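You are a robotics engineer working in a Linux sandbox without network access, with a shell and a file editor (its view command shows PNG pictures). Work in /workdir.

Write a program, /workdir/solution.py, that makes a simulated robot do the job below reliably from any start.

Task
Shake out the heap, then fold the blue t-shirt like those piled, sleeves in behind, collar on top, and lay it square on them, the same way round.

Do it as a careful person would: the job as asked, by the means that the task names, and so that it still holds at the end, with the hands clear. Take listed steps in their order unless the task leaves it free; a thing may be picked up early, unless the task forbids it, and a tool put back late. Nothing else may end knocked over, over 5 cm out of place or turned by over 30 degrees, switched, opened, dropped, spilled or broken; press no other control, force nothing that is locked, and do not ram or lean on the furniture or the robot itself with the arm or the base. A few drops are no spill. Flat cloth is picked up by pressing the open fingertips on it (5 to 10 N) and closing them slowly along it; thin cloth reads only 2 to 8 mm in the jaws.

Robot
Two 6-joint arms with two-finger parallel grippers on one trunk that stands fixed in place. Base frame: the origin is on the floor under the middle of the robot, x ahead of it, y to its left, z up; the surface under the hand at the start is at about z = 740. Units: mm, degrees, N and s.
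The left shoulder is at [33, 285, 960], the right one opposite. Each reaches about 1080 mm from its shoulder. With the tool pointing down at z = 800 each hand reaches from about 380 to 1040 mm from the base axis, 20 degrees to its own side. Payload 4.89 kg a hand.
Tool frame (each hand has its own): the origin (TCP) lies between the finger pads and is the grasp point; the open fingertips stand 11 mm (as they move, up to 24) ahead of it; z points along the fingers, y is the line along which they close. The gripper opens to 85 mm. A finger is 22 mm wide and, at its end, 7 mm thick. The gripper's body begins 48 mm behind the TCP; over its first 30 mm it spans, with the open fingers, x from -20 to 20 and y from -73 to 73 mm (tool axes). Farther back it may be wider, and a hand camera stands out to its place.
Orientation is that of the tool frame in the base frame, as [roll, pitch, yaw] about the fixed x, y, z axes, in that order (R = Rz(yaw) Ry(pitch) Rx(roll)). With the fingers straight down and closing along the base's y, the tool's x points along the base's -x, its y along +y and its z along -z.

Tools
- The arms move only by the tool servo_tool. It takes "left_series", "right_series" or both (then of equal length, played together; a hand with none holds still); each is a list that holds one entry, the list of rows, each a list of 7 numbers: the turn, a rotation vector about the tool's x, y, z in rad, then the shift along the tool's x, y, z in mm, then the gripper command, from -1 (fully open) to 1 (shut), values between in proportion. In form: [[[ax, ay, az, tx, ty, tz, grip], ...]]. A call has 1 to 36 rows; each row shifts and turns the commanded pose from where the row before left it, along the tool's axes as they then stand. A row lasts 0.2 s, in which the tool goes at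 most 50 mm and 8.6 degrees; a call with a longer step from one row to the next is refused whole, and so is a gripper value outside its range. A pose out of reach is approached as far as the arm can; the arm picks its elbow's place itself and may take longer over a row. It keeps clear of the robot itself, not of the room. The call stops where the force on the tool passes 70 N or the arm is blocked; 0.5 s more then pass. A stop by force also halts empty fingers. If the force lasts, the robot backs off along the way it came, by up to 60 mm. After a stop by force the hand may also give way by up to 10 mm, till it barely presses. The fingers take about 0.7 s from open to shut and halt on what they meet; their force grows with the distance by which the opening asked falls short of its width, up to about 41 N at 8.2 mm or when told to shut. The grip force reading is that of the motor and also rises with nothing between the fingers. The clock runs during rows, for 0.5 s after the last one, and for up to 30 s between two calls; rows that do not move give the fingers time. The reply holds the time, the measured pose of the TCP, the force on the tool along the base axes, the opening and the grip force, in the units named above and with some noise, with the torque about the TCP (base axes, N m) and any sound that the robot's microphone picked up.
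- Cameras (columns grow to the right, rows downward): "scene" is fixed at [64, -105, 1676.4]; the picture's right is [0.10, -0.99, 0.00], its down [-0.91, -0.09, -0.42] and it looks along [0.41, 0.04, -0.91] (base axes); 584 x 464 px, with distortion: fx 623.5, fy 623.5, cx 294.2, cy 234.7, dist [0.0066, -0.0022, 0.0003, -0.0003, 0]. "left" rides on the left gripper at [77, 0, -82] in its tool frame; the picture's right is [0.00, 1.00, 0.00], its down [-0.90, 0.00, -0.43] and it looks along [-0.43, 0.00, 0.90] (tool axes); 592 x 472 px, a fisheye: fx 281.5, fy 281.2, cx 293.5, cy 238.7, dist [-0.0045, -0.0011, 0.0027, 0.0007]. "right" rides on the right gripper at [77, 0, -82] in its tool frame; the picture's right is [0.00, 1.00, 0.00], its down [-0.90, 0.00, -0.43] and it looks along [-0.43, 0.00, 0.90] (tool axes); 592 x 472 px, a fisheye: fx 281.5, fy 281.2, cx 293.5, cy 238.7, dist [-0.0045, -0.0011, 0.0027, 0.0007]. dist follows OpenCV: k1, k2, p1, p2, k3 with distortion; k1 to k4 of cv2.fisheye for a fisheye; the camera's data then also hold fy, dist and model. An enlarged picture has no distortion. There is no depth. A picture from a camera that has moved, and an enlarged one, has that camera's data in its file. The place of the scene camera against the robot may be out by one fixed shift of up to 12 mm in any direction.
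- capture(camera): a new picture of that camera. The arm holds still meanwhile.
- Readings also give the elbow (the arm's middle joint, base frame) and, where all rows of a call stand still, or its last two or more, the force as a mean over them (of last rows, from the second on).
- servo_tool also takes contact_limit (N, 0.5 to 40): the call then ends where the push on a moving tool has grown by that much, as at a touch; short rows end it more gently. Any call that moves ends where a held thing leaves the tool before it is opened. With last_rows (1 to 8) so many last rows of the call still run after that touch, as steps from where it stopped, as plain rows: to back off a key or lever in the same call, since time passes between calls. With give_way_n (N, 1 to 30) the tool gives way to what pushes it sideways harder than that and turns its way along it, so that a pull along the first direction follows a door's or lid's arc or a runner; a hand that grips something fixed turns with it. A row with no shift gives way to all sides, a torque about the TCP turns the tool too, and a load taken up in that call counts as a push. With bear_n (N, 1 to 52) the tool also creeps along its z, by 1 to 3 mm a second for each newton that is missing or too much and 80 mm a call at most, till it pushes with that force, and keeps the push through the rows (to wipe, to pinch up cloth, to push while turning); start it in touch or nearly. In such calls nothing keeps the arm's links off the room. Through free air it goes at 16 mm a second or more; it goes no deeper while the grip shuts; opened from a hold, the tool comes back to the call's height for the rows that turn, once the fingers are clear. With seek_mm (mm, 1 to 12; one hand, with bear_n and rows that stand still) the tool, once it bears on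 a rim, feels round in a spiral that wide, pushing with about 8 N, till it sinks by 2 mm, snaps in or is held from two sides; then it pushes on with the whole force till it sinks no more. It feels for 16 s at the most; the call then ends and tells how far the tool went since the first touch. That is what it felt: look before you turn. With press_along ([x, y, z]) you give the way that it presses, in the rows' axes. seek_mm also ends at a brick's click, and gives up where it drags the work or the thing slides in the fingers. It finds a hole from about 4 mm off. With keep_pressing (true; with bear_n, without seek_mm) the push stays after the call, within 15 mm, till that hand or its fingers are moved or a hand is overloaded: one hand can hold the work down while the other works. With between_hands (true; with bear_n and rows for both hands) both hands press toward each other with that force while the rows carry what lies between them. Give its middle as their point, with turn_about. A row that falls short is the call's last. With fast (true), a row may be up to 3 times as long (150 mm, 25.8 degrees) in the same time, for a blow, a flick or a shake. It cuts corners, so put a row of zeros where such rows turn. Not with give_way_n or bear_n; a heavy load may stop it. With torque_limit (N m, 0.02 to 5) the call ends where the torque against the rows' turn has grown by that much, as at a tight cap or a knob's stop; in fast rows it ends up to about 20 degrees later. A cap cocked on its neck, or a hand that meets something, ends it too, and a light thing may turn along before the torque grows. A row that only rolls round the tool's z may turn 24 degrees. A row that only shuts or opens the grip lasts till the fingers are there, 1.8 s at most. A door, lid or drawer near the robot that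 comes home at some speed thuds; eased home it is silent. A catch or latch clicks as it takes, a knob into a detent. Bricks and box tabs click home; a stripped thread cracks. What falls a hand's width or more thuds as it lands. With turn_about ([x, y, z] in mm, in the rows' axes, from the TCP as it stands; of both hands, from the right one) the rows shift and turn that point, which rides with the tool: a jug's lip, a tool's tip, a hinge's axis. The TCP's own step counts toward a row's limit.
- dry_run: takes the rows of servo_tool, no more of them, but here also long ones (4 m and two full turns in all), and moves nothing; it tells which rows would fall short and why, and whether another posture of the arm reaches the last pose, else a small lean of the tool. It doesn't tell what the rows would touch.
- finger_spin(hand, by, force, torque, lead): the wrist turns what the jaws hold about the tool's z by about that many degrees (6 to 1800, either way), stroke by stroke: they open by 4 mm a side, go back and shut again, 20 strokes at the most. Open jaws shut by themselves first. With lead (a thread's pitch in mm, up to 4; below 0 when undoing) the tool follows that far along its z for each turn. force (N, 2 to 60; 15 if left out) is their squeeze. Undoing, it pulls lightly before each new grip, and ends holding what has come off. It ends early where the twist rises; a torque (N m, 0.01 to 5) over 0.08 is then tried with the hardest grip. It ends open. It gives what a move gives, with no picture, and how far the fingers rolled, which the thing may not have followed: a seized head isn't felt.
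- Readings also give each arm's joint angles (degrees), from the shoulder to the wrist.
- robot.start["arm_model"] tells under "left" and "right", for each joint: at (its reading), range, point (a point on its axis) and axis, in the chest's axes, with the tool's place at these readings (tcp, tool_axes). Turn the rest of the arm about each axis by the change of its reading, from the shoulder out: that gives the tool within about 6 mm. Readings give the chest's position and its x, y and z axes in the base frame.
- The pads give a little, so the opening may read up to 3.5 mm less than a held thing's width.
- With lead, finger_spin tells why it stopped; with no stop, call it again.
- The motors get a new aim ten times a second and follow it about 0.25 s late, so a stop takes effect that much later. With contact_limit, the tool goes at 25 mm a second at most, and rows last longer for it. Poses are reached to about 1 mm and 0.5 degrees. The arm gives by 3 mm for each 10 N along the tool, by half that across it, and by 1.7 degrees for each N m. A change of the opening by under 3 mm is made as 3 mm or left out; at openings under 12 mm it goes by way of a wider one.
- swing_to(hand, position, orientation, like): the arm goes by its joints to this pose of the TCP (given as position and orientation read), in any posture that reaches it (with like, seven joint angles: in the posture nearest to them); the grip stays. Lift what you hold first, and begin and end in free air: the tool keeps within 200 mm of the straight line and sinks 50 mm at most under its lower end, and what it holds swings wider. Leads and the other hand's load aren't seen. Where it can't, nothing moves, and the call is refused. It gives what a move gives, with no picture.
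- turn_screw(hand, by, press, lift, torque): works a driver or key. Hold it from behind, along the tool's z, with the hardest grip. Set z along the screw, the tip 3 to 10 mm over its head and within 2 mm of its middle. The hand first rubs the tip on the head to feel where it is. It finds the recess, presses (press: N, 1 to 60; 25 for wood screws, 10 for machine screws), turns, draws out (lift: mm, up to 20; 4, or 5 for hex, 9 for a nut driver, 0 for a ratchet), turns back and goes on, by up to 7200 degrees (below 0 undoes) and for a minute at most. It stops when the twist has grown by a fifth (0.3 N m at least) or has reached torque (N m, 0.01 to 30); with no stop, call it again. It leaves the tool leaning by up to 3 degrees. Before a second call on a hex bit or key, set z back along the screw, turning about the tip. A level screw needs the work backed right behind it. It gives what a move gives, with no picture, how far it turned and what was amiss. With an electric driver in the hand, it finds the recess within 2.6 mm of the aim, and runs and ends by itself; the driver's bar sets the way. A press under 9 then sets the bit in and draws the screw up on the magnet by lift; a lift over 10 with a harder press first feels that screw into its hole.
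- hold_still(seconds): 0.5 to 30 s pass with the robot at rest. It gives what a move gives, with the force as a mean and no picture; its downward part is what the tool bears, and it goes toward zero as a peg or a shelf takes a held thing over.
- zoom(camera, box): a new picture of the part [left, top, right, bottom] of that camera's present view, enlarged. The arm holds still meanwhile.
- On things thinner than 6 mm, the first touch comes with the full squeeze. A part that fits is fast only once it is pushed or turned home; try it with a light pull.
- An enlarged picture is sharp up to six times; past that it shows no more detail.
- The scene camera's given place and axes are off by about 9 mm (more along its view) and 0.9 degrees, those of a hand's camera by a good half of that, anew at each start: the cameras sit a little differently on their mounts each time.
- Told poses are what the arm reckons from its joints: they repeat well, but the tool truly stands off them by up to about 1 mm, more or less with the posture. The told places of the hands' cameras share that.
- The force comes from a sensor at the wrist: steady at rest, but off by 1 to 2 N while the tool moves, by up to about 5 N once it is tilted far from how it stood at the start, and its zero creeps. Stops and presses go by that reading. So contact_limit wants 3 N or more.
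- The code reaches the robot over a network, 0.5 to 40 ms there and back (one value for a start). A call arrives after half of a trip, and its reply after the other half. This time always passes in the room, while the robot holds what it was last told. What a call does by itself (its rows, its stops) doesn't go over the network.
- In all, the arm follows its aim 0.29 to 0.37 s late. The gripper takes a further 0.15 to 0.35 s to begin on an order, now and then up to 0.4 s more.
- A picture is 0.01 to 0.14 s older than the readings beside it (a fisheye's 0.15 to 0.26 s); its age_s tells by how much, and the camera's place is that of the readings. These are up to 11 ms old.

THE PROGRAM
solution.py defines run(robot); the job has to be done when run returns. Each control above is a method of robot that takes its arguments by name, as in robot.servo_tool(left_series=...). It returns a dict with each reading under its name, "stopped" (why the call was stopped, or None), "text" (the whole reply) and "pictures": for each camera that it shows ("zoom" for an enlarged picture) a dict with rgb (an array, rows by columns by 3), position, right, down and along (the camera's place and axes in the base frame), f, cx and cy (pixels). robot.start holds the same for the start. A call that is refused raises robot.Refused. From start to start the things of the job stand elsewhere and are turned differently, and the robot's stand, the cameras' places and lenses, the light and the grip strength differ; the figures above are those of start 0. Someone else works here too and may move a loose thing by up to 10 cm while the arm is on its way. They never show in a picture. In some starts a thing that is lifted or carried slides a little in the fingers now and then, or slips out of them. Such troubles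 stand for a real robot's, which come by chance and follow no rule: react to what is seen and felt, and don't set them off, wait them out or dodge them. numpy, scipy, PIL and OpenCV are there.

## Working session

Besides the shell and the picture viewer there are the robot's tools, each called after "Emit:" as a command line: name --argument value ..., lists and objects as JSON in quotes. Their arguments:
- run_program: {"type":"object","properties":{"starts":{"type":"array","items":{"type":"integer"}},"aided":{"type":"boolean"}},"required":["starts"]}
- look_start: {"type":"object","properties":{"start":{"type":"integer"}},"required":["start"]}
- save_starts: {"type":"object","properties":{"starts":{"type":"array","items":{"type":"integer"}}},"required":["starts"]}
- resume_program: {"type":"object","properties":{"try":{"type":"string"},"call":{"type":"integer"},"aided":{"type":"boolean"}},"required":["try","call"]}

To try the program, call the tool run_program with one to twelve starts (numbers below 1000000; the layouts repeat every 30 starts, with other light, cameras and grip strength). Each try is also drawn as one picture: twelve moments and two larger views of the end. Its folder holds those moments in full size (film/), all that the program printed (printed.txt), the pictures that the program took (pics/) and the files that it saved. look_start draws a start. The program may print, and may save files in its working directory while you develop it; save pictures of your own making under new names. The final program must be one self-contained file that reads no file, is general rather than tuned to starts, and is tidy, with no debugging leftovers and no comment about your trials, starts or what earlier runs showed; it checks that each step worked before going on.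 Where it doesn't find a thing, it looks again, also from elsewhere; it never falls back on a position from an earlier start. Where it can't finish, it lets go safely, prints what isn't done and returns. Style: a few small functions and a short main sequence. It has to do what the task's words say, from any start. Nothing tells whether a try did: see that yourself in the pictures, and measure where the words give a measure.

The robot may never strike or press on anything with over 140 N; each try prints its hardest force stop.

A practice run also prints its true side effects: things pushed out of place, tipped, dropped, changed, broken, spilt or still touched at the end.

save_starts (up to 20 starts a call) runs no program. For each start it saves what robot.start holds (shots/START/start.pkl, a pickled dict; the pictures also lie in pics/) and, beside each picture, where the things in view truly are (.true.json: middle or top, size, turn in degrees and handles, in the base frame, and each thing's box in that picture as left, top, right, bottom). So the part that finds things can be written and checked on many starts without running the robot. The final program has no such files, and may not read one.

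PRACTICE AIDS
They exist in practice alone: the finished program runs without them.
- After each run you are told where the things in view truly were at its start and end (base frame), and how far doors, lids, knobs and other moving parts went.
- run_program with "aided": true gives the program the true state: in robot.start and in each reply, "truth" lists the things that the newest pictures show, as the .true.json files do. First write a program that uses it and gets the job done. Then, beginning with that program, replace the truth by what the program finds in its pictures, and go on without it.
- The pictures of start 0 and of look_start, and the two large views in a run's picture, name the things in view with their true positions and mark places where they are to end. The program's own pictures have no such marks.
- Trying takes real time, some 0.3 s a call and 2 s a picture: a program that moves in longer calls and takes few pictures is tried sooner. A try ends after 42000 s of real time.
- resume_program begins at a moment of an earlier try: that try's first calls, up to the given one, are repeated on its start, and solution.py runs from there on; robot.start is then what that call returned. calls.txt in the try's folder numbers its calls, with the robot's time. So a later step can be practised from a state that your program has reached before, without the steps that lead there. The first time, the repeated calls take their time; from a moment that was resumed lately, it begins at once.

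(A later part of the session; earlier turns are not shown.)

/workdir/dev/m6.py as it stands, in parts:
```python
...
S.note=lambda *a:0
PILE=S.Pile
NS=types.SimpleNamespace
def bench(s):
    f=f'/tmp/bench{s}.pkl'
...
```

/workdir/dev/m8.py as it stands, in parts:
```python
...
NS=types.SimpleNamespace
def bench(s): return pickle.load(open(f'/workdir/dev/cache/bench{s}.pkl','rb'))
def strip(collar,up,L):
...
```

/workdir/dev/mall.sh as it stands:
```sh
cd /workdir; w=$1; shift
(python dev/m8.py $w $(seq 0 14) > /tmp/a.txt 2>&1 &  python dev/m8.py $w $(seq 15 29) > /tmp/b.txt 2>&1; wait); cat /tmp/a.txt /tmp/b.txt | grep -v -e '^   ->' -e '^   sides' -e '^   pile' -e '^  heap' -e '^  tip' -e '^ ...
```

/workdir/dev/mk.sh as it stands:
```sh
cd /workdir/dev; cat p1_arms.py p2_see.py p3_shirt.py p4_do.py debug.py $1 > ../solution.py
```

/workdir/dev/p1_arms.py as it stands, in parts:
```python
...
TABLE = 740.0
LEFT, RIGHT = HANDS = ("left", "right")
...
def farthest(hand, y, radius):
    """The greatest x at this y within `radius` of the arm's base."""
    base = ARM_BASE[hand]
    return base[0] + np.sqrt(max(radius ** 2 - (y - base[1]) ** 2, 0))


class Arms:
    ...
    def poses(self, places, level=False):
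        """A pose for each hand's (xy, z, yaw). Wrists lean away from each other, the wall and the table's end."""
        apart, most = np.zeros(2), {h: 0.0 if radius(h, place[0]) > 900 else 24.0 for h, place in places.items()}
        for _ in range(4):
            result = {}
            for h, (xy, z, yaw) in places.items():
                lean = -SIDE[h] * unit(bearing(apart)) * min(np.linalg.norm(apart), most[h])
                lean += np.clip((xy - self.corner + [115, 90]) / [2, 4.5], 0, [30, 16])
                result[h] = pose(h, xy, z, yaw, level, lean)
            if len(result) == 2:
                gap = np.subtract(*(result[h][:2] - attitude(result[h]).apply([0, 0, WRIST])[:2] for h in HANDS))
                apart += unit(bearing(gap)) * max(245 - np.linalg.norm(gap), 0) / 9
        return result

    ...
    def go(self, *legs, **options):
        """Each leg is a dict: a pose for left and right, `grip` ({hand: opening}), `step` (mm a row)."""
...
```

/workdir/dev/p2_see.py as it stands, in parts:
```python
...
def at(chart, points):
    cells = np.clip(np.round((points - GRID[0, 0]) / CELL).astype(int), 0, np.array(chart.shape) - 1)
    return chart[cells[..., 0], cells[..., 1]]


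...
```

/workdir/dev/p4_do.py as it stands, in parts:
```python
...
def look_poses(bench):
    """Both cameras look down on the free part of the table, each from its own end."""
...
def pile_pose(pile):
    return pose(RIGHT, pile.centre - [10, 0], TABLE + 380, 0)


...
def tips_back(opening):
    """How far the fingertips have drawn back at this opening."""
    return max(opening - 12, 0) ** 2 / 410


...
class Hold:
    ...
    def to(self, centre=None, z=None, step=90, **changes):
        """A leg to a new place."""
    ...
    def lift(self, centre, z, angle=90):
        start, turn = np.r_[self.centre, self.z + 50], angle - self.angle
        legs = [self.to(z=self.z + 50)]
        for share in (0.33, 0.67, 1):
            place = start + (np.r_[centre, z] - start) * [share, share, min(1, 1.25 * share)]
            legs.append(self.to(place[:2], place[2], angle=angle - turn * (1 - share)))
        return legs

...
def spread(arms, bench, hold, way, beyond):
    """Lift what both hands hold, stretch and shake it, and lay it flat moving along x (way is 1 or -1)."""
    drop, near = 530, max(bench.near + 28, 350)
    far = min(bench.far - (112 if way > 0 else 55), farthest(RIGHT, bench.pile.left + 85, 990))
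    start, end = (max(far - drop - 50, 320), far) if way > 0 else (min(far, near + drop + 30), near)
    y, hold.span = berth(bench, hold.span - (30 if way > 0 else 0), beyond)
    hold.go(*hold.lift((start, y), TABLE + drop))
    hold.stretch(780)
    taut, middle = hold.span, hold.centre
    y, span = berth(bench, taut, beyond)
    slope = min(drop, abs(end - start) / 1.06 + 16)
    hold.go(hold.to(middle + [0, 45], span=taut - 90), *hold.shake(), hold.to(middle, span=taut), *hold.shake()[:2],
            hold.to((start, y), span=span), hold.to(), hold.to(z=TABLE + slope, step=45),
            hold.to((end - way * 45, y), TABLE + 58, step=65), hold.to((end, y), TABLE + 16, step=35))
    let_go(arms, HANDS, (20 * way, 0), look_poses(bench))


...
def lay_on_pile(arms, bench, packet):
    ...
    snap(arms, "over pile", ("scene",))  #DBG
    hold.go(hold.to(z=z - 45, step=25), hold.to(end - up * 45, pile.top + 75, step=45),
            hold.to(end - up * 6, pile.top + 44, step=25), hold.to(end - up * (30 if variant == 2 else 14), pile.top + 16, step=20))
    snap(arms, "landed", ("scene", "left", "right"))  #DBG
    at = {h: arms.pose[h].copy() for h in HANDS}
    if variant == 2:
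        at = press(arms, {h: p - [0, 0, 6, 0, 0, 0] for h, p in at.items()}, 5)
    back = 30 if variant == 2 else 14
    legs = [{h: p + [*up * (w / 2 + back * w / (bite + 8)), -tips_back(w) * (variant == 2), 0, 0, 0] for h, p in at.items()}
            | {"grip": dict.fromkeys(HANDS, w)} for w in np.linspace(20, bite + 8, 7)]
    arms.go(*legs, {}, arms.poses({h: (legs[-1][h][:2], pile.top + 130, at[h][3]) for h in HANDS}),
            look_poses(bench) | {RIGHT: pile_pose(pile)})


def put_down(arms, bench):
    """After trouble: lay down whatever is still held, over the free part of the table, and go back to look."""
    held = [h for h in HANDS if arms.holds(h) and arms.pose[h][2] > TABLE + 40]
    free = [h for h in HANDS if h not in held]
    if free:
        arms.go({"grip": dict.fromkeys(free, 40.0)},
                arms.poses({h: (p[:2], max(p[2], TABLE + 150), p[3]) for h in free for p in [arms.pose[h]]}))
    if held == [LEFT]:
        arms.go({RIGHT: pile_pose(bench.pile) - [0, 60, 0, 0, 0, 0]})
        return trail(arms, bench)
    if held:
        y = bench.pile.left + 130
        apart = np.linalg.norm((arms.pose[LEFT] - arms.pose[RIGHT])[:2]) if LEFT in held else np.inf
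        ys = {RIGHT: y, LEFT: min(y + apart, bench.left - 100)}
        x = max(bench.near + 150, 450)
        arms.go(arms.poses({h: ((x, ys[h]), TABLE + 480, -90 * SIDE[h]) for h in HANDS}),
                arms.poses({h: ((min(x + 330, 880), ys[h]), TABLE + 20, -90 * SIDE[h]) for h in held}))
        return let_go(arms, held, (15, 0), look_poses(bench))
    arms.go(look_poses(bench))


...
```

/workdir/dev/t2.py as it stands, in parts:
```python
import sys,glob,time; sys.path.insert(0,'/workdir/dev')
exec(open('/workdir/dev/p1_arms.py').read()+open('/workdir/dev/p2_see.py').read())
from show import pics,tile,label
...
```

```bash
cd /workdir; python - <<'E'
p=open('dev/m8.py').read()
p=p.replace("def bench(s): return pickle","PILE=S.Pile\ndef bench(s):\n    S.Pile=PILE; return pickle")
open('dev/m8.py','w').write(p)
E
python dev/m8.py hfv 26 14 | cut -c1-250; time sh dev/mall.sh hf
```

```text
== 26 270.0 888.0 468.0 -358
  heap [ 438. -114.] 14.799999999999985
     pinch {'left': ([502, -73, 742, 59, 0, 0], 59, 677)}
  tip [516. -81.] 31.599999999999937
     pinch {'left': ([792, 340, 742, -121, 1, 1], -121, 722), 'right': ([502, -73, 742, 59, 0, 0], 59, 568)}
  ends {'left': array([776., 438.]), 'right': array([ 776., -306.])} 47.90000000000011
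     pinch {'left': ([363, 307, 745, -55, -10, 15], -55, 315), 'right': ([753, -316, 742, 125, 0, 0], 125, 715)}
   -> side 15.3
     pinch {'left': ([675, 352, 742, -96, 0, 0], -96, 644), 'right': ([615, -248, 742, 84, 0, 0], 84, 604)}
   -> near side {'left': array([350., 382.]), 'right': array([ 350., -263.])} 15.3
     pinch {'left': ([677, 358, 742, -90, 0, 0], -90, 645), 'right': ([768, -113, 742, 90, 0, 0], 90, 795)}
   -> far side [305. 190.] 9.3
     pinch {'left': ([608, -241, 744, 0, -5, 0], 0, 878), 'right': ([368, -241, 745, 0, -10, 0], 0, 344)}
   -> half [488. 243.] 12.8
     pinch {'left': ([370, 199, 747, 0, -7, 0], 0, 362), 'right': ([606, 199, 747, 0, -7, 0], 0, 852)}
   -> pile 19.5
== 14 444.0 1150.0 804.0 27
  heap [765. 218.] 15.399999999999983
     pinch {'left': ([664, 304, 742, 57, 0, 0], 57, 630)}
  tip [677. 295.] 31.999999999999936
     pinch {'left': ([944, 675, 743, -123, 3, 4], -123, 909), 'right': ([664, 304, 744, 57, 7, 10], 57, 944)}
  ends {'left': array([895., 774.]), 'right': array([895.,  79.])} 49.30000000000013
     pinch {'left': ([487, 644, 742, -53, 0, 0], -53, 466), 'right': ([880, 64, 747, 165, 25, -7], 127, 964)}
   !!! ['spread_by_side', 'spread'] {'right reach': (4, 136, [874.0, 202.0, 1380.0], [30.0, 76.0, 2.0, 147.0, 90.0, -60.0])}
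   -> side 16.7
     pinch {'left': ([797, 728, 742, -96, 0, 3], -96, 821), 'right': ([737, 128, 742, 84, 0, 0], 84, 889)}
   -> near side {'left': array([472., 758.]), 'right': array([472., 113.])} 15.7
     pinch {'left': ([799, 734, 743, -90, 0, 4], -90, 826), 'right': ([856, 230, 748, 40, 26, 22], 90, 1028)}
   -> far side [262. 138.] 9.5
     pinch {'left': ([730, 135, 743, 0, -1, 0], 0, 738), 'right': ([490, 135, 743, 0, 1, 0], 0, 683)}
   -> half [610. 374.] 12.6
   !!! ['lay_on_pile', 'pinch', 'pinch'] {'near': (9, (15, 4, 2))}
   !!! ['lay_on_pile', 'pinch', 'pinch'] {'near': (0, (16, 4, 2))}
     pinch {'left': ([492, 330, 748, 0, 10, 0], 0, 435), 'right': ([701, 333, 752, 22, 32, 13], 0, 1006)}
   !!! ['lay_on_pile'] {'left reach': (7, 147, [938.0, 6.0, 825.0], [17.0, 84.0, 2.0, 91.0, 90.0, -74.0])}
   -> pile 18.3
== 1 442.0 1146.0 618.0 -179
    !!! ['spread_by_side', 'spread'] {'right reach': (4, 192, [972.0, 21.0, 1380.0], [18.0, 58.0, 18.0, 165.0, 90.0, -72.0])}
== 2 444.0 1158.0 630.0 -181
    !!! ['spread_by_side', 'spread'] {'right reach': (3, 210, [973.0, 32.0, 1380.0], [19.0, 60.0, 14.0, 163.0, 90.0, -71.0])}
== 3 248.0 944.0 558.0 -150
    !!! ['lay_on_pile'] {'left reach': (7, 150, [770.0, -243.0, 825.0], [35.0, 84.0, 2.0, 91.0, 90.0, -69.0])}
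== 4 496.0 1188.0 748.0 -37
    !!! ['spread_by_side', 'spread'] {'right reach': (4, 19, [911.0, 147.0, 1380.0], [26.0, 71.0, 2.0, 151.0, 90.0, -64.0])}
    !!! ['lay_on_pile', 'pinch', 'pinch'] {'near': (9, (6, 2, 1))}
    !!! ['lay_on_pile', 'pinch', 'pinch'] {'near': (12, (5, 2, 2))}
== 5 390.0 1102.0 674.0 -146
    !!! ['spread_by_side', 'spread'] {'right reach': (3, 22, [956.0, 75.0, 1380.0], [21.0, 68.0, 2.0, 155.0, 90.0, -69.0])}
== 6 444.0 1150.0 606.0 -199
    !!! ['spread_by_side', 'spread'] {'right reach': (4, 19, [979.0, 9.0, 1380.0], [17.0, 67.0, 2.0, 156.0, 90.0, -73.0])}
    !!! ['lay_on_pile'] {'left reach': (7, 14, [814.0, -223.0, 824.0], [32.0, 85.0, 2.0, 103.0, 89.0, -49.0])}
== 7 238.0 898.0 574.0 -226
    !!! ['lay_on_pile'] {'left reach': (7, 67, [642.0, -312.0, 825.0], [43.0, 86.0, 2.0, 82.0, 90.0, -59.0])}
== 12 386.0 1096.0 664.0 -161
    !!! ['spread_by_side', 'spread'] {'right reach': (4, 200, [952.0, 65.0, 1380.0], [21.0, 58.0, 17.0, 164.0, 90.0, -69.0])}
    !!! ['lay_on_pile'] {'left reach': (7, 146, [846.0, -205.0, 824.0], [31.0, 85.0, 2.0, 103.0, 90.0, -64.0])}
== 14 444.0 1150.0 804.0 27
    !!! ['spread_by_side', 'spread'] {'right reach': (4, 136, [874.0, 202.0, 1380.0], [30.0, 76.0, 2.0, 147.0, 90.0, -60.0])}
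    !!! ['lay_on_pile', 'pinch', 'pinch'] {'near': (9, (15, 4, 2))}
    !!! ['lay_on_pile', 'pinch', 'pinch'] {'near': (0, (16, 4, 2))}
    !!! ['lay_on_pile'] {'left reach': (7, 147, [938.0, 6.0, 825.0], [17.0, 84.0, 2.0, 91.0, 90.0, -74.0])}
== 16 440.0 1144.0 614.0 -185
    !!! ['spread_by_side', 'spread'] {'right reach': (4, 19, [974.0, 17.0, 1380.0], [18.0, 66.0, 2.0, 157.0, 90.0, -72.0])}
    !!! ['lay_on_pile'] {'left reach': (7, 12, [835.0, -210.0, 824.0], [31.0, 85.0, 2.0, 105.0, 89.0, -47.0])}
== 19 300.0 998.0 558.0 -182
    !!! ['lay_on_pile'] {'left reach': (7, 144, [801.0, -247.0, 824.0], [34.0, 85.0, 2.0, 100.0, 90.0, -65.0])}
== 23 292.0 1000.0 568.0 -179
    !!! ['lay_on_pile'] {'left reach': (7, 156, [797.0, -247.0, 824.0], [34.0, 84.0, 2.0, 99.0, 90.0, -65.0])}
== 27 248.0 944.0 572.0 -259
    !!! ['lay_on_pile'] {'left reach': (7, 50, [680.0, -306.0, 825.0], [41.0, 85.0, 2.0, 89.0, 90.0, -54.0])}
== 28 236.0 898.0 564.0 -223
    !!! ['lay_on_pile'] {'left reach': (7, 152, [714.0, -323.0, 824.0], [41.0, 84.0, 2.0, 98.0, 90.0, -66.0])}
real	0m24.296s
user	0m47.738s
sys	0m0.201s
```

```bash
cd /workdir; python - <<'E'
p=open('dev/p4_do.py').read()
p=p.replace('''    hold.go(*hold.lift((start, y), TABLE + drop))
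''','''    hold.go(*hold.lift((min(start, farthest(RIGHT, bench.pile.left + 170, 930)), y), TABLE + drop))
''')
p=p.replace("hold.to((start, y), span=span), hold.to(), hold.to(z=TABLE + slope, step=45),","hold.to((start, y), span=span, step=45), hold.to(), hold.to(z=TABLE + slope, step=45),")
a=p.index("    legs = [{h: p + [*up * (w / 2"); b=p.index("def put_down")
p=p[:a]+'''    legs = [arms.poses({h: (p[:2] + up * w * (0.5 + back / (bite + 8)), p[2] - tips_back(w) * (variant == 2), p[3])
                        for h, p in at.items()}) | {"grip": dict.fromkeys(HANDS, w)} for w in np.linspace(20, bite + 8, 7)]
    arms.go(*legs, {}, arms.poses({h: (legs[-1][h][:2] - up * 10, pile.top + 130, at[h][3]) for h in HANDS}),
            look_poses(bench) | {RIGHT: pile_pose(pile)})


'''+p[b:]
open('dev/p4_do.py','w').write(p)
p=open('dev/p1_arms.py').read()
p=p.replace("24.0 for h, place","32.0 for h, place").replace("max(245 - np.linalg.norm(gap), 0) / 9","max(245 + 35 * (0 in most.values()) - np.linalg.norm(gap), 0) / 9")
open('dev/p1_arms.py','w').write(p)
E
sh dev/mk.sh e8.py; sh dev/mall.sh hf; python dev/m8.py fv 4 14 10 9 1| cut -c1-200
```

```text
== 4 496.0 1188.0 748.0 -37
    !!! ['lay_on_pile', 'pinch', 'pinch'] {'near': (9, (11, 3, 2))}
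    !!! ['lay_on_pile', 'pinch', 'pinch'] {'near': (12, (10, 3, 2))}
== 14 444.0 1150.0 804.0 27
    !!! ['lay_on_pile', 'pinch', 'pinch'] {'near': (9, (14, 4, 2))}
    !!! ['lay_on_pile', 'pinch', 'pinch'] {'near': (0, (15, 4, 2))}
== 4 496.0 1188.0 748.0 -37
     pinch {'left': ([849, 668, 742, -96, 0, 2], -96, 850), 'right': ([789, 68, 742, 84, 0, 1], 84, 897)}
   -> near side {'left': array([524., 698.]), 'right': array([524.,  53.])} 15.5
     pinch {'left': ([851, 674, 743, -90, 0, 4], -90, 855), 'right': ([913, 174, 748, 26, 31, 15], 90, 1036)}
   -> far side [262. 138.] 9.5
     pinch {'left': ([782, 75, 743, 0, -1, 0], 0, 811), 'right': ([542, 75, 743, 0, 1, 0], 0, 673)}
   -> half [662. 310.] 12.6
   !!! ['lay_on_pile', 'pinch', 'pinch'] {'near': (9, (11, 3, 2))}
   !!! ['lay_on_pile', 'pinch', 'pinch'] {'near': (12, (10, 3, 2))}
     pinch {'left': ([544, 266, 751, 0, 26, 0], 0, 498), 'right': ([744, 266, 752, 6, 34, 4], 0, 991)}
   -> pile 18.5
== 14 444.0 1150.0 804.0 27
     pinch {'left': ([797, 728, 742, -96, 0, 3], -96, 821), 'right': ([737, 128, 742, 84, 0, 0], 84, 889)}
   -> near side {'left': array([472., 758.]), 'right': array([472., 113.])} 15.7
     pinch {'left': ([799, 734, 743, -90, 0, 4], -90, 826), 'right': ([856, 230, 748, 40, 26, 22], 90, 1028)}
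   -> far side [262. 138.] 9.5
     pinch {'left': ([730, 135, 743, 0, -1, 0], 0, 738), 'right': ([490, 135, 743, 0, 1, 0], 0, 683)}
   -> half [610. 374.] 12.6
   !!! ['lay_on_pile', 'pinch', 'pinch'] {'near': (9, (14, 4, 2))}
   !!! ['lay_on_pile', 'pinch', 'pinch'] {'near': (0, (15, 4, 2))}
     pinch {'left': ([492, 330, 748, 0, 9, 0], 0, 435), 'right': ([701, 333, 752, 22, 32, 13], 0, 1006)}
   -> pile 18.3
== 10 388.0 1102.0 652.0 -94
     pinch {'left': ([741, 591, 743, -96, 1, 6], -96, 726), 'right': ([681, -9, 742, 84, 0, 0], 84, 765)}
   -> near side {'left': array([416., 621.]), 'right': array([416., -24.])} 15.7
     pinch {'left': ([743, 597, 744, -90, 0, 8], -90, 730), 'right': ([819, 111, 746, 90, 0, 23], 90, 947)}
   -> far side [290. 175.] 9.7
     pinch {'left': ([674, -2, 743, 0, -1, 0], 0, 759), 'right': ([434, -2, 743, 0, 1, 0], 0, 543)}
   -> half [554. 253.] 12.6
     pinch {'left': ([436, 209, 747, 0, 6, 0], 0, 415), 'right': ([672, 209, 747, 0, 3, 0], 0, 903)}
   -> pile 18.3
== 9 344.0 1048.0 696.0 -68
     pinch {'left': ([697, 627, 743, -96, 0, 4], -96, 693), 'right': ([637, 27, 742, 84, 0, 0], 84, 748)}
   -> near side {'left': array([372., 657.]), 'right': array([372.,  12.])} 15.9
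     pinch {'left': ([699, 633, 743, -90, 0, 6], -90, 697), 'right': ([775, 147, 745, 90, 0, 15], 90, 932)}
   -> far side [290. 175.] 9.5
     pinch {'left': ([630, 34, 743, 0, -1, 0], 0, 703), 'right': ([390, 34, 743, 0, 1, 0], 0, 541)}
   -> half [510. 279.] 12.6
     pinch {'left': ([392, 235, 747, 0, -5, 0], 0, 364), 'right': ([628, 235, 746, 0, 0, 0], 0, 894)}
   -> pile 18.3
== 1 442.0 1146.0 618.0 -179
     pinch {'left': ([795, 531, 742, -96, 0, 0], -96, 768), 'right': ([735, -69, 742, 84, 0, 0], 84, 782)}
   -> near side {'left': array([470., 561.]), 'right': array([470., -84.])} 15.5
     pinch {'left': ([797, 537, 742, -90, 0, 2], -90, 771), 'right': ([858, 31, 746, 90, 0, 23], 90, 938)}
   -> far side [275. 155.] 9.5
     pinch {'left': ([728, -62, 743, 0, -1, 0], 0, 839), 'right': ([488, -62, 743, 0, 1, 0], 0, 542)}
   -> half [608. 168.] 12.8
     pinch {'left': ([490, 124, 746, 0, 1, 0], 0, 503), 'right': ([726, 124, 746, 0, -1, 0], 0, 882)}
   -> pile 18.5
```

```bash
cd /workdir; ls dev; wc -l dev/p1_arms.py dev/p2_see.py dev/p3_shirt.py dev/p4_do.py dev/debug.py dev/e8.py solution.py; ls runs | tail -20; nproc; free -g
```

```text
cache
debug.py
e1.py
e2.py
e3.py
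e4.py
e5.py
e6.py
e7.py
e8.py
fv.py
geo.py
kin.py
lay.py
layouts.py
lib0.py
lib1.py
looks.py
m2.py
m3.py
m4.py
m5.py
m6.py
m7.py
m8.py
mall.sh
mk.sh
mock.py
mont.py
mont2.py
old_p1c.py
old_p3c.py
old_p4.py
old_p4b.py
old_p4c.py
p1_arms.py
p2_see.py
p3_shirt.py
p4_do.py
show.py
st.py
t1.py
t2.py
t3.py
t4.py
t5.py
tv.py
v.py
  184 dev/p1_arms.py
  174 dev/p2_see.py
  178 dev/p3_shirt.py
  318 dev/p4_do.py
   34 dev/debug.py
   71 dev/e8.py
  959 solution.py
 1918 total
009_start28
009_start29
010_start5
011_start5
012_start5
013_start5
014_start5
015_start5
016_start30
016_start31
016_start33
016_start34
016_start39
016_start42
016_start44
016_start45
016_start49
016_start52
016_start54
016_start56
2
               total        used        free      shared  buff/cache   available
Mem:               3           0           3           0           0           3
Swap:              0           0           0
```

```bash
cd /workdir; cat dev/p1_arms.py dev/debug.py dev/e8.py dev/mk.sh
```

```text
"""Shake out the t-shirt, fold it like those on the pile and lay it on them."""
import cv2
import numpy as np
from scipy.spatial import cKDTree
from scipy.spatial.transform import Rotation

TABLE = 740.0
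LEFT, RIGHT = HANDS = ("left", "right")
SIDE = {LEFT: 1, RIGHT: -1}
ARM_BASE = {LEFT: np.array([60.0, 420.0, 960.0]), RIGHT: np.array([60.0, -420.0, 960.0])}
TIP = 24.0          # shut fingertips ahead of the TCP
WRIST = 266.0       # wrist behind the shut fingertips
OPEN = 85.0
GIVE = 0.3          # mm that the arm yields to each newton
BITE = 50.0         # opening with which flat cloth is pinched


class Trouble(Exception):
    """A step did not work; the hands let go and the shirt is looked at anew."""


def unit(degrees):
    a = np.radians(degrees)
    return np.array([np.cos(a), np.sin(a)])


def bearing(v):
    return np.degrees(np.arctan2(v[1], v[0]))


def across(v):
    """v turned a quarter to the left."""
    return np.stack([-v[..., 1], v[..., 0]], -1)


# ---------------------------------------------------------------- the arms
# A pose is [x, y, z of the shut fingertips, yaw, lean towards x, lean towards y].

def attitude(p):
    lean = Rotation.from_rotvec([p[5], -p[4], 0], degrees=True)
    return lean * Rotation.from_euler("ZY", [p[3], 180], degrees=True)


def heading(hand, xy):
    """Bearing of the plane in which the arm reaches for xy."""
    d = np.asarray(xy)[:2] - ARM_BASE[hand][:2]
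    return bearing(d) + SIDE[hand] * np.degrees(np.arcsin(min(1, 134 / np.hypot(*d))))


def extension(hand, tip, leans):
    """Distance from shoulder to wrist for each lean of the fingers."""
    along = Rotation.from_rotvec(np.c_[leans[:, 1], -leans[:, 0], 0 * leans[:, 0]], degrees=True).apply([0, 0, -1])
    w = tip - WRIST * along - ARM_BASE[hand]
    r = np.maximum(np.hypot(w[:, 0], w[:, 1]), 135)
    plane = np.arctan2(w[:, 1], w[:, 0]) + SIDE[hand] * np.arcsin(134 / r)
    pitch = np.arctan2(along[:, 0] * np.cos(plane) + along[:, 1] * np.sin(plane), -along[:, 2])
    return np.hypot(np.sqrt(r * r - 134 ** 2) - 100 * np.cos(pitch), w[:, 2] - 100 * np.sin(pitch))


def pose(hand, xy, z, yaw, level=False, lean=np.zeros(2)):
    """Fingers down, leaning no more than reach asks; `level` keeps both tips equally high."""
    tip = np.array([xy[0], xy[1], z], float)
    plane = heading(hand, tip)
    yaw = np.clip(yaw, plane - 168, plane + 168)
    more = np.arange(-34.0, 35) if level else np.arange(-30.0, 100)
    leans = lean + more[:, None] * unit(yaw if level else plane) - level * (lean @ unit(yaw + 90)) * unit(yaw + 90)
    reach = extension(hand, tip, leans)
    strain = np.maximum(reach - 785, 0) + np.maximum(270 - reach, 0)
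    return np.r_[tip, yaw, leans[np.argmin(strain + 0.3 * np.abs(more))]]


def level_yaw(hand, xy, yaw):
    """The yaw nearest to this one at which the hand reaches xy with both fingertips on the table."""
    for share in np.linspace(0, 1, 7):
        nearer = yaw + share * ((heading(hand, xy) - yaw + 90) % 180 - 90)
        p = pose(hand, xy, TABLE + 30, nearer, level=True)
        if extension(hand, p[:3], p[None, 4:])[0] < 788:
            break
    return nearer


def radius(hand, xy):
    return np.linalg.norm(xy - ARM_BASE[hand][:2], axis=-1)


def farthest(hand, y, radius):
    """The greatest x at this y within `radius` of the arm's base."""
    base = ARM_BASE[hand]
    return base[0] + np.sqrt(max(radius ** 2 - (y - base[1]) ** 2, 0))


class Arms:
    def __init__(self, robot):
        self.robot, self.reading = robot, robot.start
        self.opening = {h: OPEN if self.width(h) > 12 else 0.0 for h in HANDS}
        self.pose = {h: self.measured(h) for h in HANDS}
        self.corner = np.full(2, np.inf)

    def poses(self, places, level=False):
        """A pose for each hand's (xy, z, yaw). Wrists lean away from each other, the wall and the table's end."""
        apart, most = np.zeros(2), {h: 0.0 if radius(h, place[0]) > 900 else 32.0 for h, place in places.items()}
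        for _ in range(4):
            result = {}
            for h, (xy, z, yaw) in places.items():
                lean = -SIDE[h] * unit(bearing(apart)) * min(np.linalg.norm(apart), most[h])
                lean += np.clip((xy - self.corner + [115, 90]) / [2, 4.5], 0, [30, 16])
                result[h] = pose(h, xy, z, yaw, level, lean)
            if len(result) == 2:
                gap = np.subtract(*(result[h][:2] - attitude(result[h]).apply([0, 0, WRIST])[:2] for h in HANDS))
                apart += unit(bearing(gap)) * max(245 + 35 * (0 in most.values()) - np.linalg.norm(gap), 0) / 9
        return result

    def width(self, hand):
        return self.reading[hand + "_grip_width"]

    def holds(self, hand):
        return self.opening[hand] == 0 and self.width(hand) > 0.4

    def force(self, hand):
        return np.array(self.reading[hand + "_force"], float)

    def tool(self, hand):
        turn = Rotation.from_euler("xyz", self.reading[hand + "_orientation"], degrees=True)
        return np.array(self.reading[hand + "_position"], float), turn

    def measured(self, hand):
        tcp, turn = self.tool(hand)
        along = turn.apply([0, 0, 1])
        lean = unit(bearing(along)) * np.degrees(np.arccos(np.clip(-along[2], -1, 1)))
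        upright = Rotation.from_rotvec([-lean[1], lean[0], 0], degrees=True) * turn
        plane = heading(hand, tcp)
        yaw = plane + (bearing(upright.apply([-1, 0, 0])) - plane + 180) % 360 - 180
        return np.r_[tcp + TIP * along, yaw, lean]

    def rows(self, hand, track):
        at, turn = self.tool(hand)
        last, rows = self.pose[hand], []
        for p, opening in track:
            step = np.zeros(6)
            if not np.array_equal(p, last):
                aim = attitude(p)
                tcp = p[:3] - aim.apply([0, 0, TIP])
                step = np.r_[(turn.inv() * aim).as_rotvec(), turn.inv().apply(tcp - at)]
                at, turn, last = tcp, aim, p
            rows.append([*step.tolist(), float(1 - 2 * opening / OPEN)])
        return rows

    def go(self, *legs, **options):
        """Each leg is a dict: a pose for left and right, `grip` ({hand: opening}), `step` (mm a row)."""
        now, opening = dict(self.pose), dict(self.opening)
        hands = [h for h in HANDS if any(h in leg or h in leg.get("grip", ()) for leg in legs)]
        tracks = {h: [] for h in hands}
        for leg in legs:
            opening.update(leg.get("grip", {}))
            gap = {h: leg.get(h, now[h]) - now[h] for h in hands}
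            n = max(max(np.linalg.norm(g[:3]) / leg.get("step", 90), np.linalg.norm(g[3:]) / 18)
                    for g in gap.values())
            n = max(1, int(np.ceil(n - 0.1)))
            for h in hands:
                tracks[h] += [(now[h] + gap[h] * (k / n), opening[h]) for k in range(1, n + 1)]
                now[h] = tracks[h][-1][0]
        for first in range(0, len(tracks[hands[0]]), 36):
            self.play({h: t[first:first + 36] for h, t in tracks.items()}, options or {"fast": True})

    def play(self, tracks, options):
        series = {h + "_series": [self.rows(h, t)] for h, t in tracks.items()}
        try:
            self.reading = self.robot.servo_tool(**series, **options)
        except self.robot.Refused as why:
            self.pose = {h: self.measured(h) for h in HANDS}
            raise Trouble(f"a move was refused: {why}")
        stopped = self.reading["stopped"]
        for h, track in tracks.items():
            self.pose[h], self.opening[h] = track[-1]
            if stopped or np.linalg.norm((self.measured(h) - self.pose[h])[:3]) > 4:
                self.pose[h] = self.measured(h)
            if stopped:
                self.opening[h] = min(self.width(h), OPEN) if self.width(h) > 12 else 0.0
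        if stopped:
            raise Trouble(stopped)

    def picture(self, camera):
        return self.robot.capture(camera=camera)["pictures"][camera]



import pickle, time
np.set_printoptions(precision=1, suppress=True, linewidth=200)
def note(*a):
    with open('log.txt', 'a') as f: print(*[round(float(x), 2) if isinstance(x, (float, np.floating)) else x for x in a], file=f)
def snap(arms, tag, cams=('scene', 'right')):
    note('snap', tag)
    for c in cams: arms.picture(c)
class Logged:
    def __init__(s, robot):
        s.r, s.start, s.Refused, s.n, s.t = robot, robot.start, robot.Refused, 0, robot.start.get('time', 0); s.t0 = time.time()
    def servo_tool(s, **k):
        t = time.time(); r = s.r.servo_tool(**k); s.n += 1
        n = len(next(v for a, v in k.items() if 'series' in a)[0])
        note(f"#{s.n} rows {n}{' bear' if 'bear_n' in k else ''} t={r['time']:.1f} (+{r['time']-s.t:.1f}) real {time.time()-t:.0f}",
             *[f"|{h[0]} {np.round(r[h+'_position']).astype(int)} F{np.array(r[h+'_force'])} w{r[h+'_grip_width']:.1f}" for h in HANDS if h+'_series' in k], r['stopped'] or '')
        if True: open('texts.txt', 'a').write(f"#{s.n}\n{r['text']}\n")
        s.t = r['time']; return r
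    def keep(s, r, c):
        s.n += 1; tr = [t for t in r.get('truth') or [] if 'works' in t['name']]
        if type(s.r).__name__ != 'Mock':
            pickle.dump(dict(pic=r['pictures'][c], truth=tr[0] if tr else None, time=r.get('time')), open(f'c{s.n:03d}_{c}.pkl', 'wb'))
        note(f'#{s.n} cap {c}', *([np.array(tr[0]['own_corners']).astype(int).tolist(), tr[0]['neck'], tr[0]['lies_open']] if tr and c == 'right' else []))
        return r
    def capture(s, camera): return s.keep(s.r.capture(camera=camera), camera)
    def zoom(s, **k): return s.keep(s.r.zoom(**k), 'zoom')
    def __getattr__(s, k): return getattr(s.r, k)
def tell(shirt):
    fl = shirt.flanks()
    for f in fl: note('flank', f.side, 'score', f.score, 'share', f.match.share, f.match.origin, f.match.angle, 'corner', f.corner and f.corner.share, f.square(), 'letters', f.lettering)
    return fl
def tell_strip(s):
    note('strip', s.collar, bearing(s.up), 'len', s.length, 'w', s.widths, 'bulge', s.bulge, 'letters', s.lettering, 'off', s.off_centre)


WIDTH, LENGTH = 276, 360
def VARIANT(bench): return 2 if radius(LEFT, bench.pile.centre) < 900 and int(bench.left) // 2 % 2 else 1


def advance(arms, bench, done):
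    pics = [arms.picture(h) for h in HANDS]
    shirt = Shirt(pics, bench)
    axis, extent = shirt.axis()
    note("=== look", done, "extent", extent, bearing(axis), "area", len(shirt.points) * 4)
    last = done[-1] if done else None
    if last == "half":
        packet = Strip(shirt, unit(90)); tell_strip(packet)
        if 280 < packet.length < 420:
            lay_on_pile(arms, bench, packet)
            snap(arms, "end", (*HANDS, "scene"))
            return "pile"
    if last == "far side":
        strip = Strip(shirt, unit(-90)); tell_strip(strip)
        if 640 < strip.length < 720 and strip.bulge < 40 and (abs(strip.widths - WIDTH) < 45).all():
            fold_in_half(arms, bench, strip, LENGTH)
            return "half"
        spread_by_side(arms, bench, {h: shirt.tip(h, lambda p: p @ [-1, SIDE[h]]) for h in HANDS})
        return "near side"
    if not done or extent < 360 or last == "half":
        shake_heap(arms, bench, Shirt(pics, bench, TABLE + 55))
        return "heap"
    flanks = [f for f in tell(shirt) if f.score > 0.66]
    if flanks and flanks[0].up @ unit(75) > 0:
        shake_by_tip(arms, bench, shirt, -flanks[0].up - [0.3, 0])
        return "tip"
    for f in flanks:
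        if f.side == 1 and f.score > 0.78 and f.square() and f.up[1] < -0.85:
            crease = f.crease(WIDTH / 2) if last == "near side" and f.lettering < 300 else None
            if crease is not None and reachable(bench, {LEFT: f.hem_corner()}) and f.sleeve() is not None:
                fold_far_side(arms, bench, f, crease, WIDTH)
                return "far side"
            points = {RIGHT: f.shoulder(WIDTH / 2 + 2), LEFT: f.hem(WIDTH / 2)}
            if f.lettering > 500 and reachable(bench, points):
                spread_by_side(arms, bench, points, -f.out)
                return "near side"
    options = [{RIGHT: f.shoulder(160), LEFT: f.hem_corner()} for f in flanks if f.score > 0.76 and f.up @ unit(75) < 0]
    options += [shirt.free_side()] + [{RIGHT: f.shoulder(160), LEFT: f.hem_corner()} for f in flanks if f.up @ unit(75) < 0]
    for points in options:
        if points and reachable(bench, points) and done[-4:] != ["side"] * 4:
            spread_by_side(arms, bench, points)
            return "side"
    if last == "tip" and (extent > 520 or done[-2:] == ["tip"] * 2):
        spread_by_ends(arms, bench, shirt)
        return "ends"
    shake_by_tip(arms, bench, shirt, -axis if last in ("heap", "tip") else np.array([0.3, 1]) if done.count("ends") % 2 else np.array([-1, -0.5]))
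    return "tip"


def run(robot):
    arms = Arms(Logged(robot)); t0 = time.time()
    bench = survey(arms); note(bench.near, bench.far, bench.left, bench.pile.centre, bench.pile.angle, bench.pile.left)
    done = []
    while "pile" not in done and len(done) < 13 and done.count('trouble') < 3:
        if time.time() - t0 > LIMIT + (3000 if done[-1:] in (["near side"], ["far side"], ["half"]) else 0):
            snap(arms, "timeout", HANDS); break
        try:
            done.append(advance(arms, bench, done))
        except Trouble as why:
            note("TROUBLE", why); done.append("trouble")
            snap(arms, "trouble", ("scene",))
            try: put_down(arms, bench)
            except Trouble as why: note("TROUBLE2", why); done.append("trouble"); arms.go(look_poses(bench))
    note("finished", done, time.time() - t0); print(done)
LIMIT = 7000
cd /workdir/dev; cat p1_arms.py p2_see.py p3_shirt.py p4_do.py debug.py $1 > ../solution.py
```

```bash
cd /workdir; cat dev/p3_shirt.py
```

```text
class Bench:
    """The table's edges and the pile."""

    def __init__(self, pics):
        blue = plan(pics, TABLE)
        wood = cv2.morphologyEx((blue < -0.2).astype("u1"), cv2.MORPH_OPEN, disc(10)) > 0
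        wood &= largest(cv2.dilate((wood | blue_parts(blue)).astype("u1"), disc(6)))
        xs, ys = GRID[wood.sum(1) * CELL > 200, 0, 0], GRID[0, wood.sum(0) * CELL > 200, 1]
        if not len(xs) or not len(ys):
            raise Trouble("the table is not in view")
        self.near, self.far, self.left = xs[0], xs[-1], ys[-1]
        self.pile = Pile([p for p in pics if p["position"][1] < 0])

    def workable(self, points):
        """Whether the fingers can come down on the table at these points."""
        x, y = points[..., 0], points[..., 1]
        return ((x > max(self.near + 22, 345)) & (x < self.far - 88) & (y < self.left - 25)
                & ~self.pile.covers(points, 42))


class Shirt:
    """The loose shirt as seen from above."""

    def __init__(self, pics, bench, z=TABLE + 5):
        self.bench, self.blue = bench, plan(pics, z)
        beyond = (GRID[..., 0] > bench.far + 40) | (GRID[..., 1] > bench.left + 40)
        self.blue[bench.pile.covers(GRID, 22) | beyond | (GRID[..., 0] < bench.near - 60)] = np.nan
        parts = blue_parts(self.blue)
        self.mask = filled(largest(cv2.morphologyEx(parts.astype("u1"), cv2.MORPH_CLOSE, disc(6))))
        self.points = GRID[self.mask]
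        if len(self.points) * CELL ** 2 < 6000:
            raise Trouble("the shirt is not in view")
        self.edge = rim(self.mask, self.blue)
        self.depth = cv2.distanceTransform(self.mask.astype("u1"), cv2.DIST_L2, 5) * CELL
        shade = cv2.medianBlur((np.nan_to_num(self.blue, nan=1).clip(0, 1) * 255).astype("u1"), 31) / 255
        self.lettering = GRID[(self.depth > 8) & (self.blue < shade - 0.3)]

    def tip(self, hand, score):
        """The point in reach, a little inside the outline, at which `score` is highest."""
        inside = GRID[self.depth >= 16]
        inside = inside[self.bench.workable(inside) & (radius(hand, inside) < 1000)]
        if not len(inside):
            raise Trouble("the shirt lies out of reach")
        return inside[np.argmax(score(inside))]

    def axis(self):
        """The direction, to the left, of the outline's longest chord, and its length."""
        hull = cv2.convexHull(self.points.astype("f4"))[:, 0]
        chords = (hull[:, None] - hull).reshape(-1, 2)
        chord = chords[np.argmax(np.linalg.norm(chords, axis=1))]
        return unit((bearing(chord) + 20) % 180 - 20), np.linalg.norm(chord)

    def last_cloth(self, start, way, inset):
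        """Going from `start` along `way`: the point that lies `inset` before the cloth ends."""
        line = start + np.arange(0, 160.0)[:, None] * way
        return line[np.argmin(np.r_[at(self.mask, line[:-1]), False])] - inset * way

    def flanks(self):
        """The sides of the shirt that lie flat from collar to armpit, the clearest first."""
        found = []
        for side in (1, -1):
            shapes = [pattern(BODY + sleeve, side) for sleeve in SLEEVES]
            fits = [Flank(self, m, side) for s in shapes for m in matches(self.edge, s, range(0, 360, 6), count=5)]
            found += sorted(fits, key=lambda f: -f.score)[:1]
        return sorted(found, key=lambda f: -f.score)

    def free_side(self):
        """Shoulder and hem corner of the near side of a shirt that lies doubled from collar to hem, or None."""
        shapes = [pattern([[(150, 36)] + sleeve[0]], -1) for sleeve in SLEEVES]
        fits = [m for shape in shapes for m in matches(self.edge, shape, range(276, 325, 6), count=4)]
        sleeve = min(fits, key=lambda m: m.misfit, default=None)
        if sleeve is None or sleeve.share < 0.72:
            return None
        points, normals = self.edge
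        notch = (np.linalg.norm(points - sleeve.place(-265, 290), axis=1) < 50) & (normals @ unit(sleeve.angle) < -0.7)
        due, top = sleeve.place(-HEM[0], HEM[1]), sleeve.place(-140, 45)
        corner = self.tip(LEFT, lambda p: p @ unit(sleeve.angle - 150) - 1e4 * (np.linalg.norm(p - due, axis=1) > 240))
        if notch.sum() > 2 and 470 < np.linalg.norm(corner - sleeve.place(-355, 195)) < 590:
            return {LEFT: corner, RIGHT: self.tip(RIGHT, lambda p: -np.linalg.norm(p - top, axis=1))}


class Flank:
    """One side of the shirt: shoulder, sleeve and side seam, and the hem's corner if it lies square."""

    def __init__(self, shirt, match, side):
        self.shirt, self.side, share, body = shirt, side, match.share, pattern(BODY, side)
        self.match = match = Match(shirt.edge, body, match.origin + turned(body[0].mean(0), match.angle), match.angle)
        self.up, self.out = unit(match.angle), side * unit(match.angle + 90)
        out, down = np.meshgrid(np.arange(0, 200, 20), np.arange(90, 500, 20))
        self.score = (share + match.share) / 2 - 2 * np.mean(at(shirt.blue, match.place(side * out, down)) < -0.1)
        shape = pattern(CORNER, side)
        expected = match.origin + turned(shape[0].mean(0), match.angle)
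        corners = matches(shirt.edge, shape, match.angle + np.arange(-18, 19, 6), expected, 3)
        self.corner = min(corners, key=lambda m: m.misfit, default=None)
        own = turned(shirt.lettering - match.origin, -match.angle)
        self.lettering = np.sum((np.abs(own[:, 0] + 185) < 45) & (np.abs(own[:, 1]) < 110)) * CELL ** 2

    def square(self):
        if self.corner is None or self.corner.share < 0.75:
            return False
        seam = self.corner.place(self.side * HEM[0], HEM[1]) - self.match.place(self.side * ARMPIT[0], ARMPIT[1])
        return abs(np.linalg.norm(seam) - HEM[1] + ARMPIT[1]) < 40 and abs(seam @ self.out) < 45

    def shoulder(self, out):
        return self.shirt.last_cloth(self.match.place(self.side * out, 100), self.up, 20)

    def hem(self, out):
        return self.shirt.last_cloth(self.corner.place(self.side * out, HEM[1] - 60), -unit(self.corner.angle), 20)

    def hem_corner(self):
        """The corner between side seam and hem, if there is one near its due place."""
        due = self.match.place(self.side * HEM[0], HEM[1])
        corner = self.shirt.tip(LEFT, lambda p: p @ (0.5 * self.out - self.up)
                                - 1e4 * (np.linalg.norm(p - due, axis=1) > 170))
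        return corner if np.linalg.norm(corner - due) <= 170 else None

    def sleeve(self):
        """The outermost point of the sleeve at which the right hand can pinch it, or None."""
        points = self.match.place(self.side * np.array([305, 290, 275, 262]), [190, 175, 155, 138])
        points = points[(at(self.shirt.depth, points) > 14) & self.shirt.bench.workable(points)]
        return min(points, key=lambda p: max(radius(RIGHT, p), 950), default=None)

    def crease(self, half):
        """The ends, at shoulder and hem, of the straight fold `half` beyond the middle, or None."""
        points, normals = self.shirt.edge
        down, out = (points - self.match.origin) @ -self.up, (points - self.match.origin) @ -self.out
        on = (normals @ self.out < -0.8) & (down > 70) & (down < 640) & (out > 60)
        if on.sum() < 80:
            return None
        line = robust_line(down[on], out[on])
        ends, wave = np.polyval(line, [50, 650]), np.percentile(np.abs(out[on] - np.polyval(line, down[on])), 95)
        note("crease", ends, wave)  #DBG
        if wave < 14 and (np.abs(ends - half) < [16, 32]).all():
            return self.match.place(-self.side * ends, [50, 650])


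class Strip:
    """The shirt with both sides folded in, measured along its length from the collar."""

    def __init__(self, shirt, up):
        self.shirt, centre = shirt, shirt.points.mean(0)
        along, aside = turned(shirt.points - centre, -bearing(up)).T
        stations = np.linspace(along.max() - 55, along.min() + 35, 40)
        slices = [aside[np.abs(along - s) < 4] for s in stations]
        sides = np.array([(s.max(), s.min()) if len(s) else (0, 0) for s in slices]).T
        lines = [robust_line(stations, side) for side in sides]
        self.bulge = max(np.max(sign * (s - np.polyval(k, stations))) for sign, s, k in zip((1, -1), sides, lines))
        self.widths = np.polyval(lines[0] - lines[1], stations[[0, -1]]) + CELL
        slope, offset = (lines[0] + lines[1]) / 2
        self.up, centre = unit(bearing(up) + np.degrees(np.arctan(slope))), centre + offset * across(up)
        self.collar = centre + self.up * (np.sort((shirt.points - centre) @ self.up)[-25] + 2)
        self.length = (self.collar - end_of(shirt, self.collar, -self.up)) @ self.up
        letters = (shirt.lettering - self.collar) @ across(self.up)
        self.lettering = len(letters) * CELL ** 2
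        self.off_centre = np.mean(np.percentile(letters, [3, 97])) if len(letters) else np.inf

    def place(self, out, down):
        return self.collar - down * self.up + out * across(self.up)


def end_of(shirt, start, way):
    """Where the strip that runs from `start` along `way` ends."""
    points, normals = shirt.edge
    along, aside = turned(points - start, -bearing(way)).T
    on = (normals @ way > 0.8) & (np.abs(aside) < 115) & (along > 100)
    if on.sum() < 12:
        raise Trouble("the end of the shirt is not in view")
    return start + way * np.median(along[on])


def robust_line(x, y):
    weights = np.ones(len(x))
    for _ in range(8):
        line = np.polyfit(x, y, 1, w=weights)
        weights = 1 / np.hypot(y - np.polyval(line, x), 3)
    return line
```

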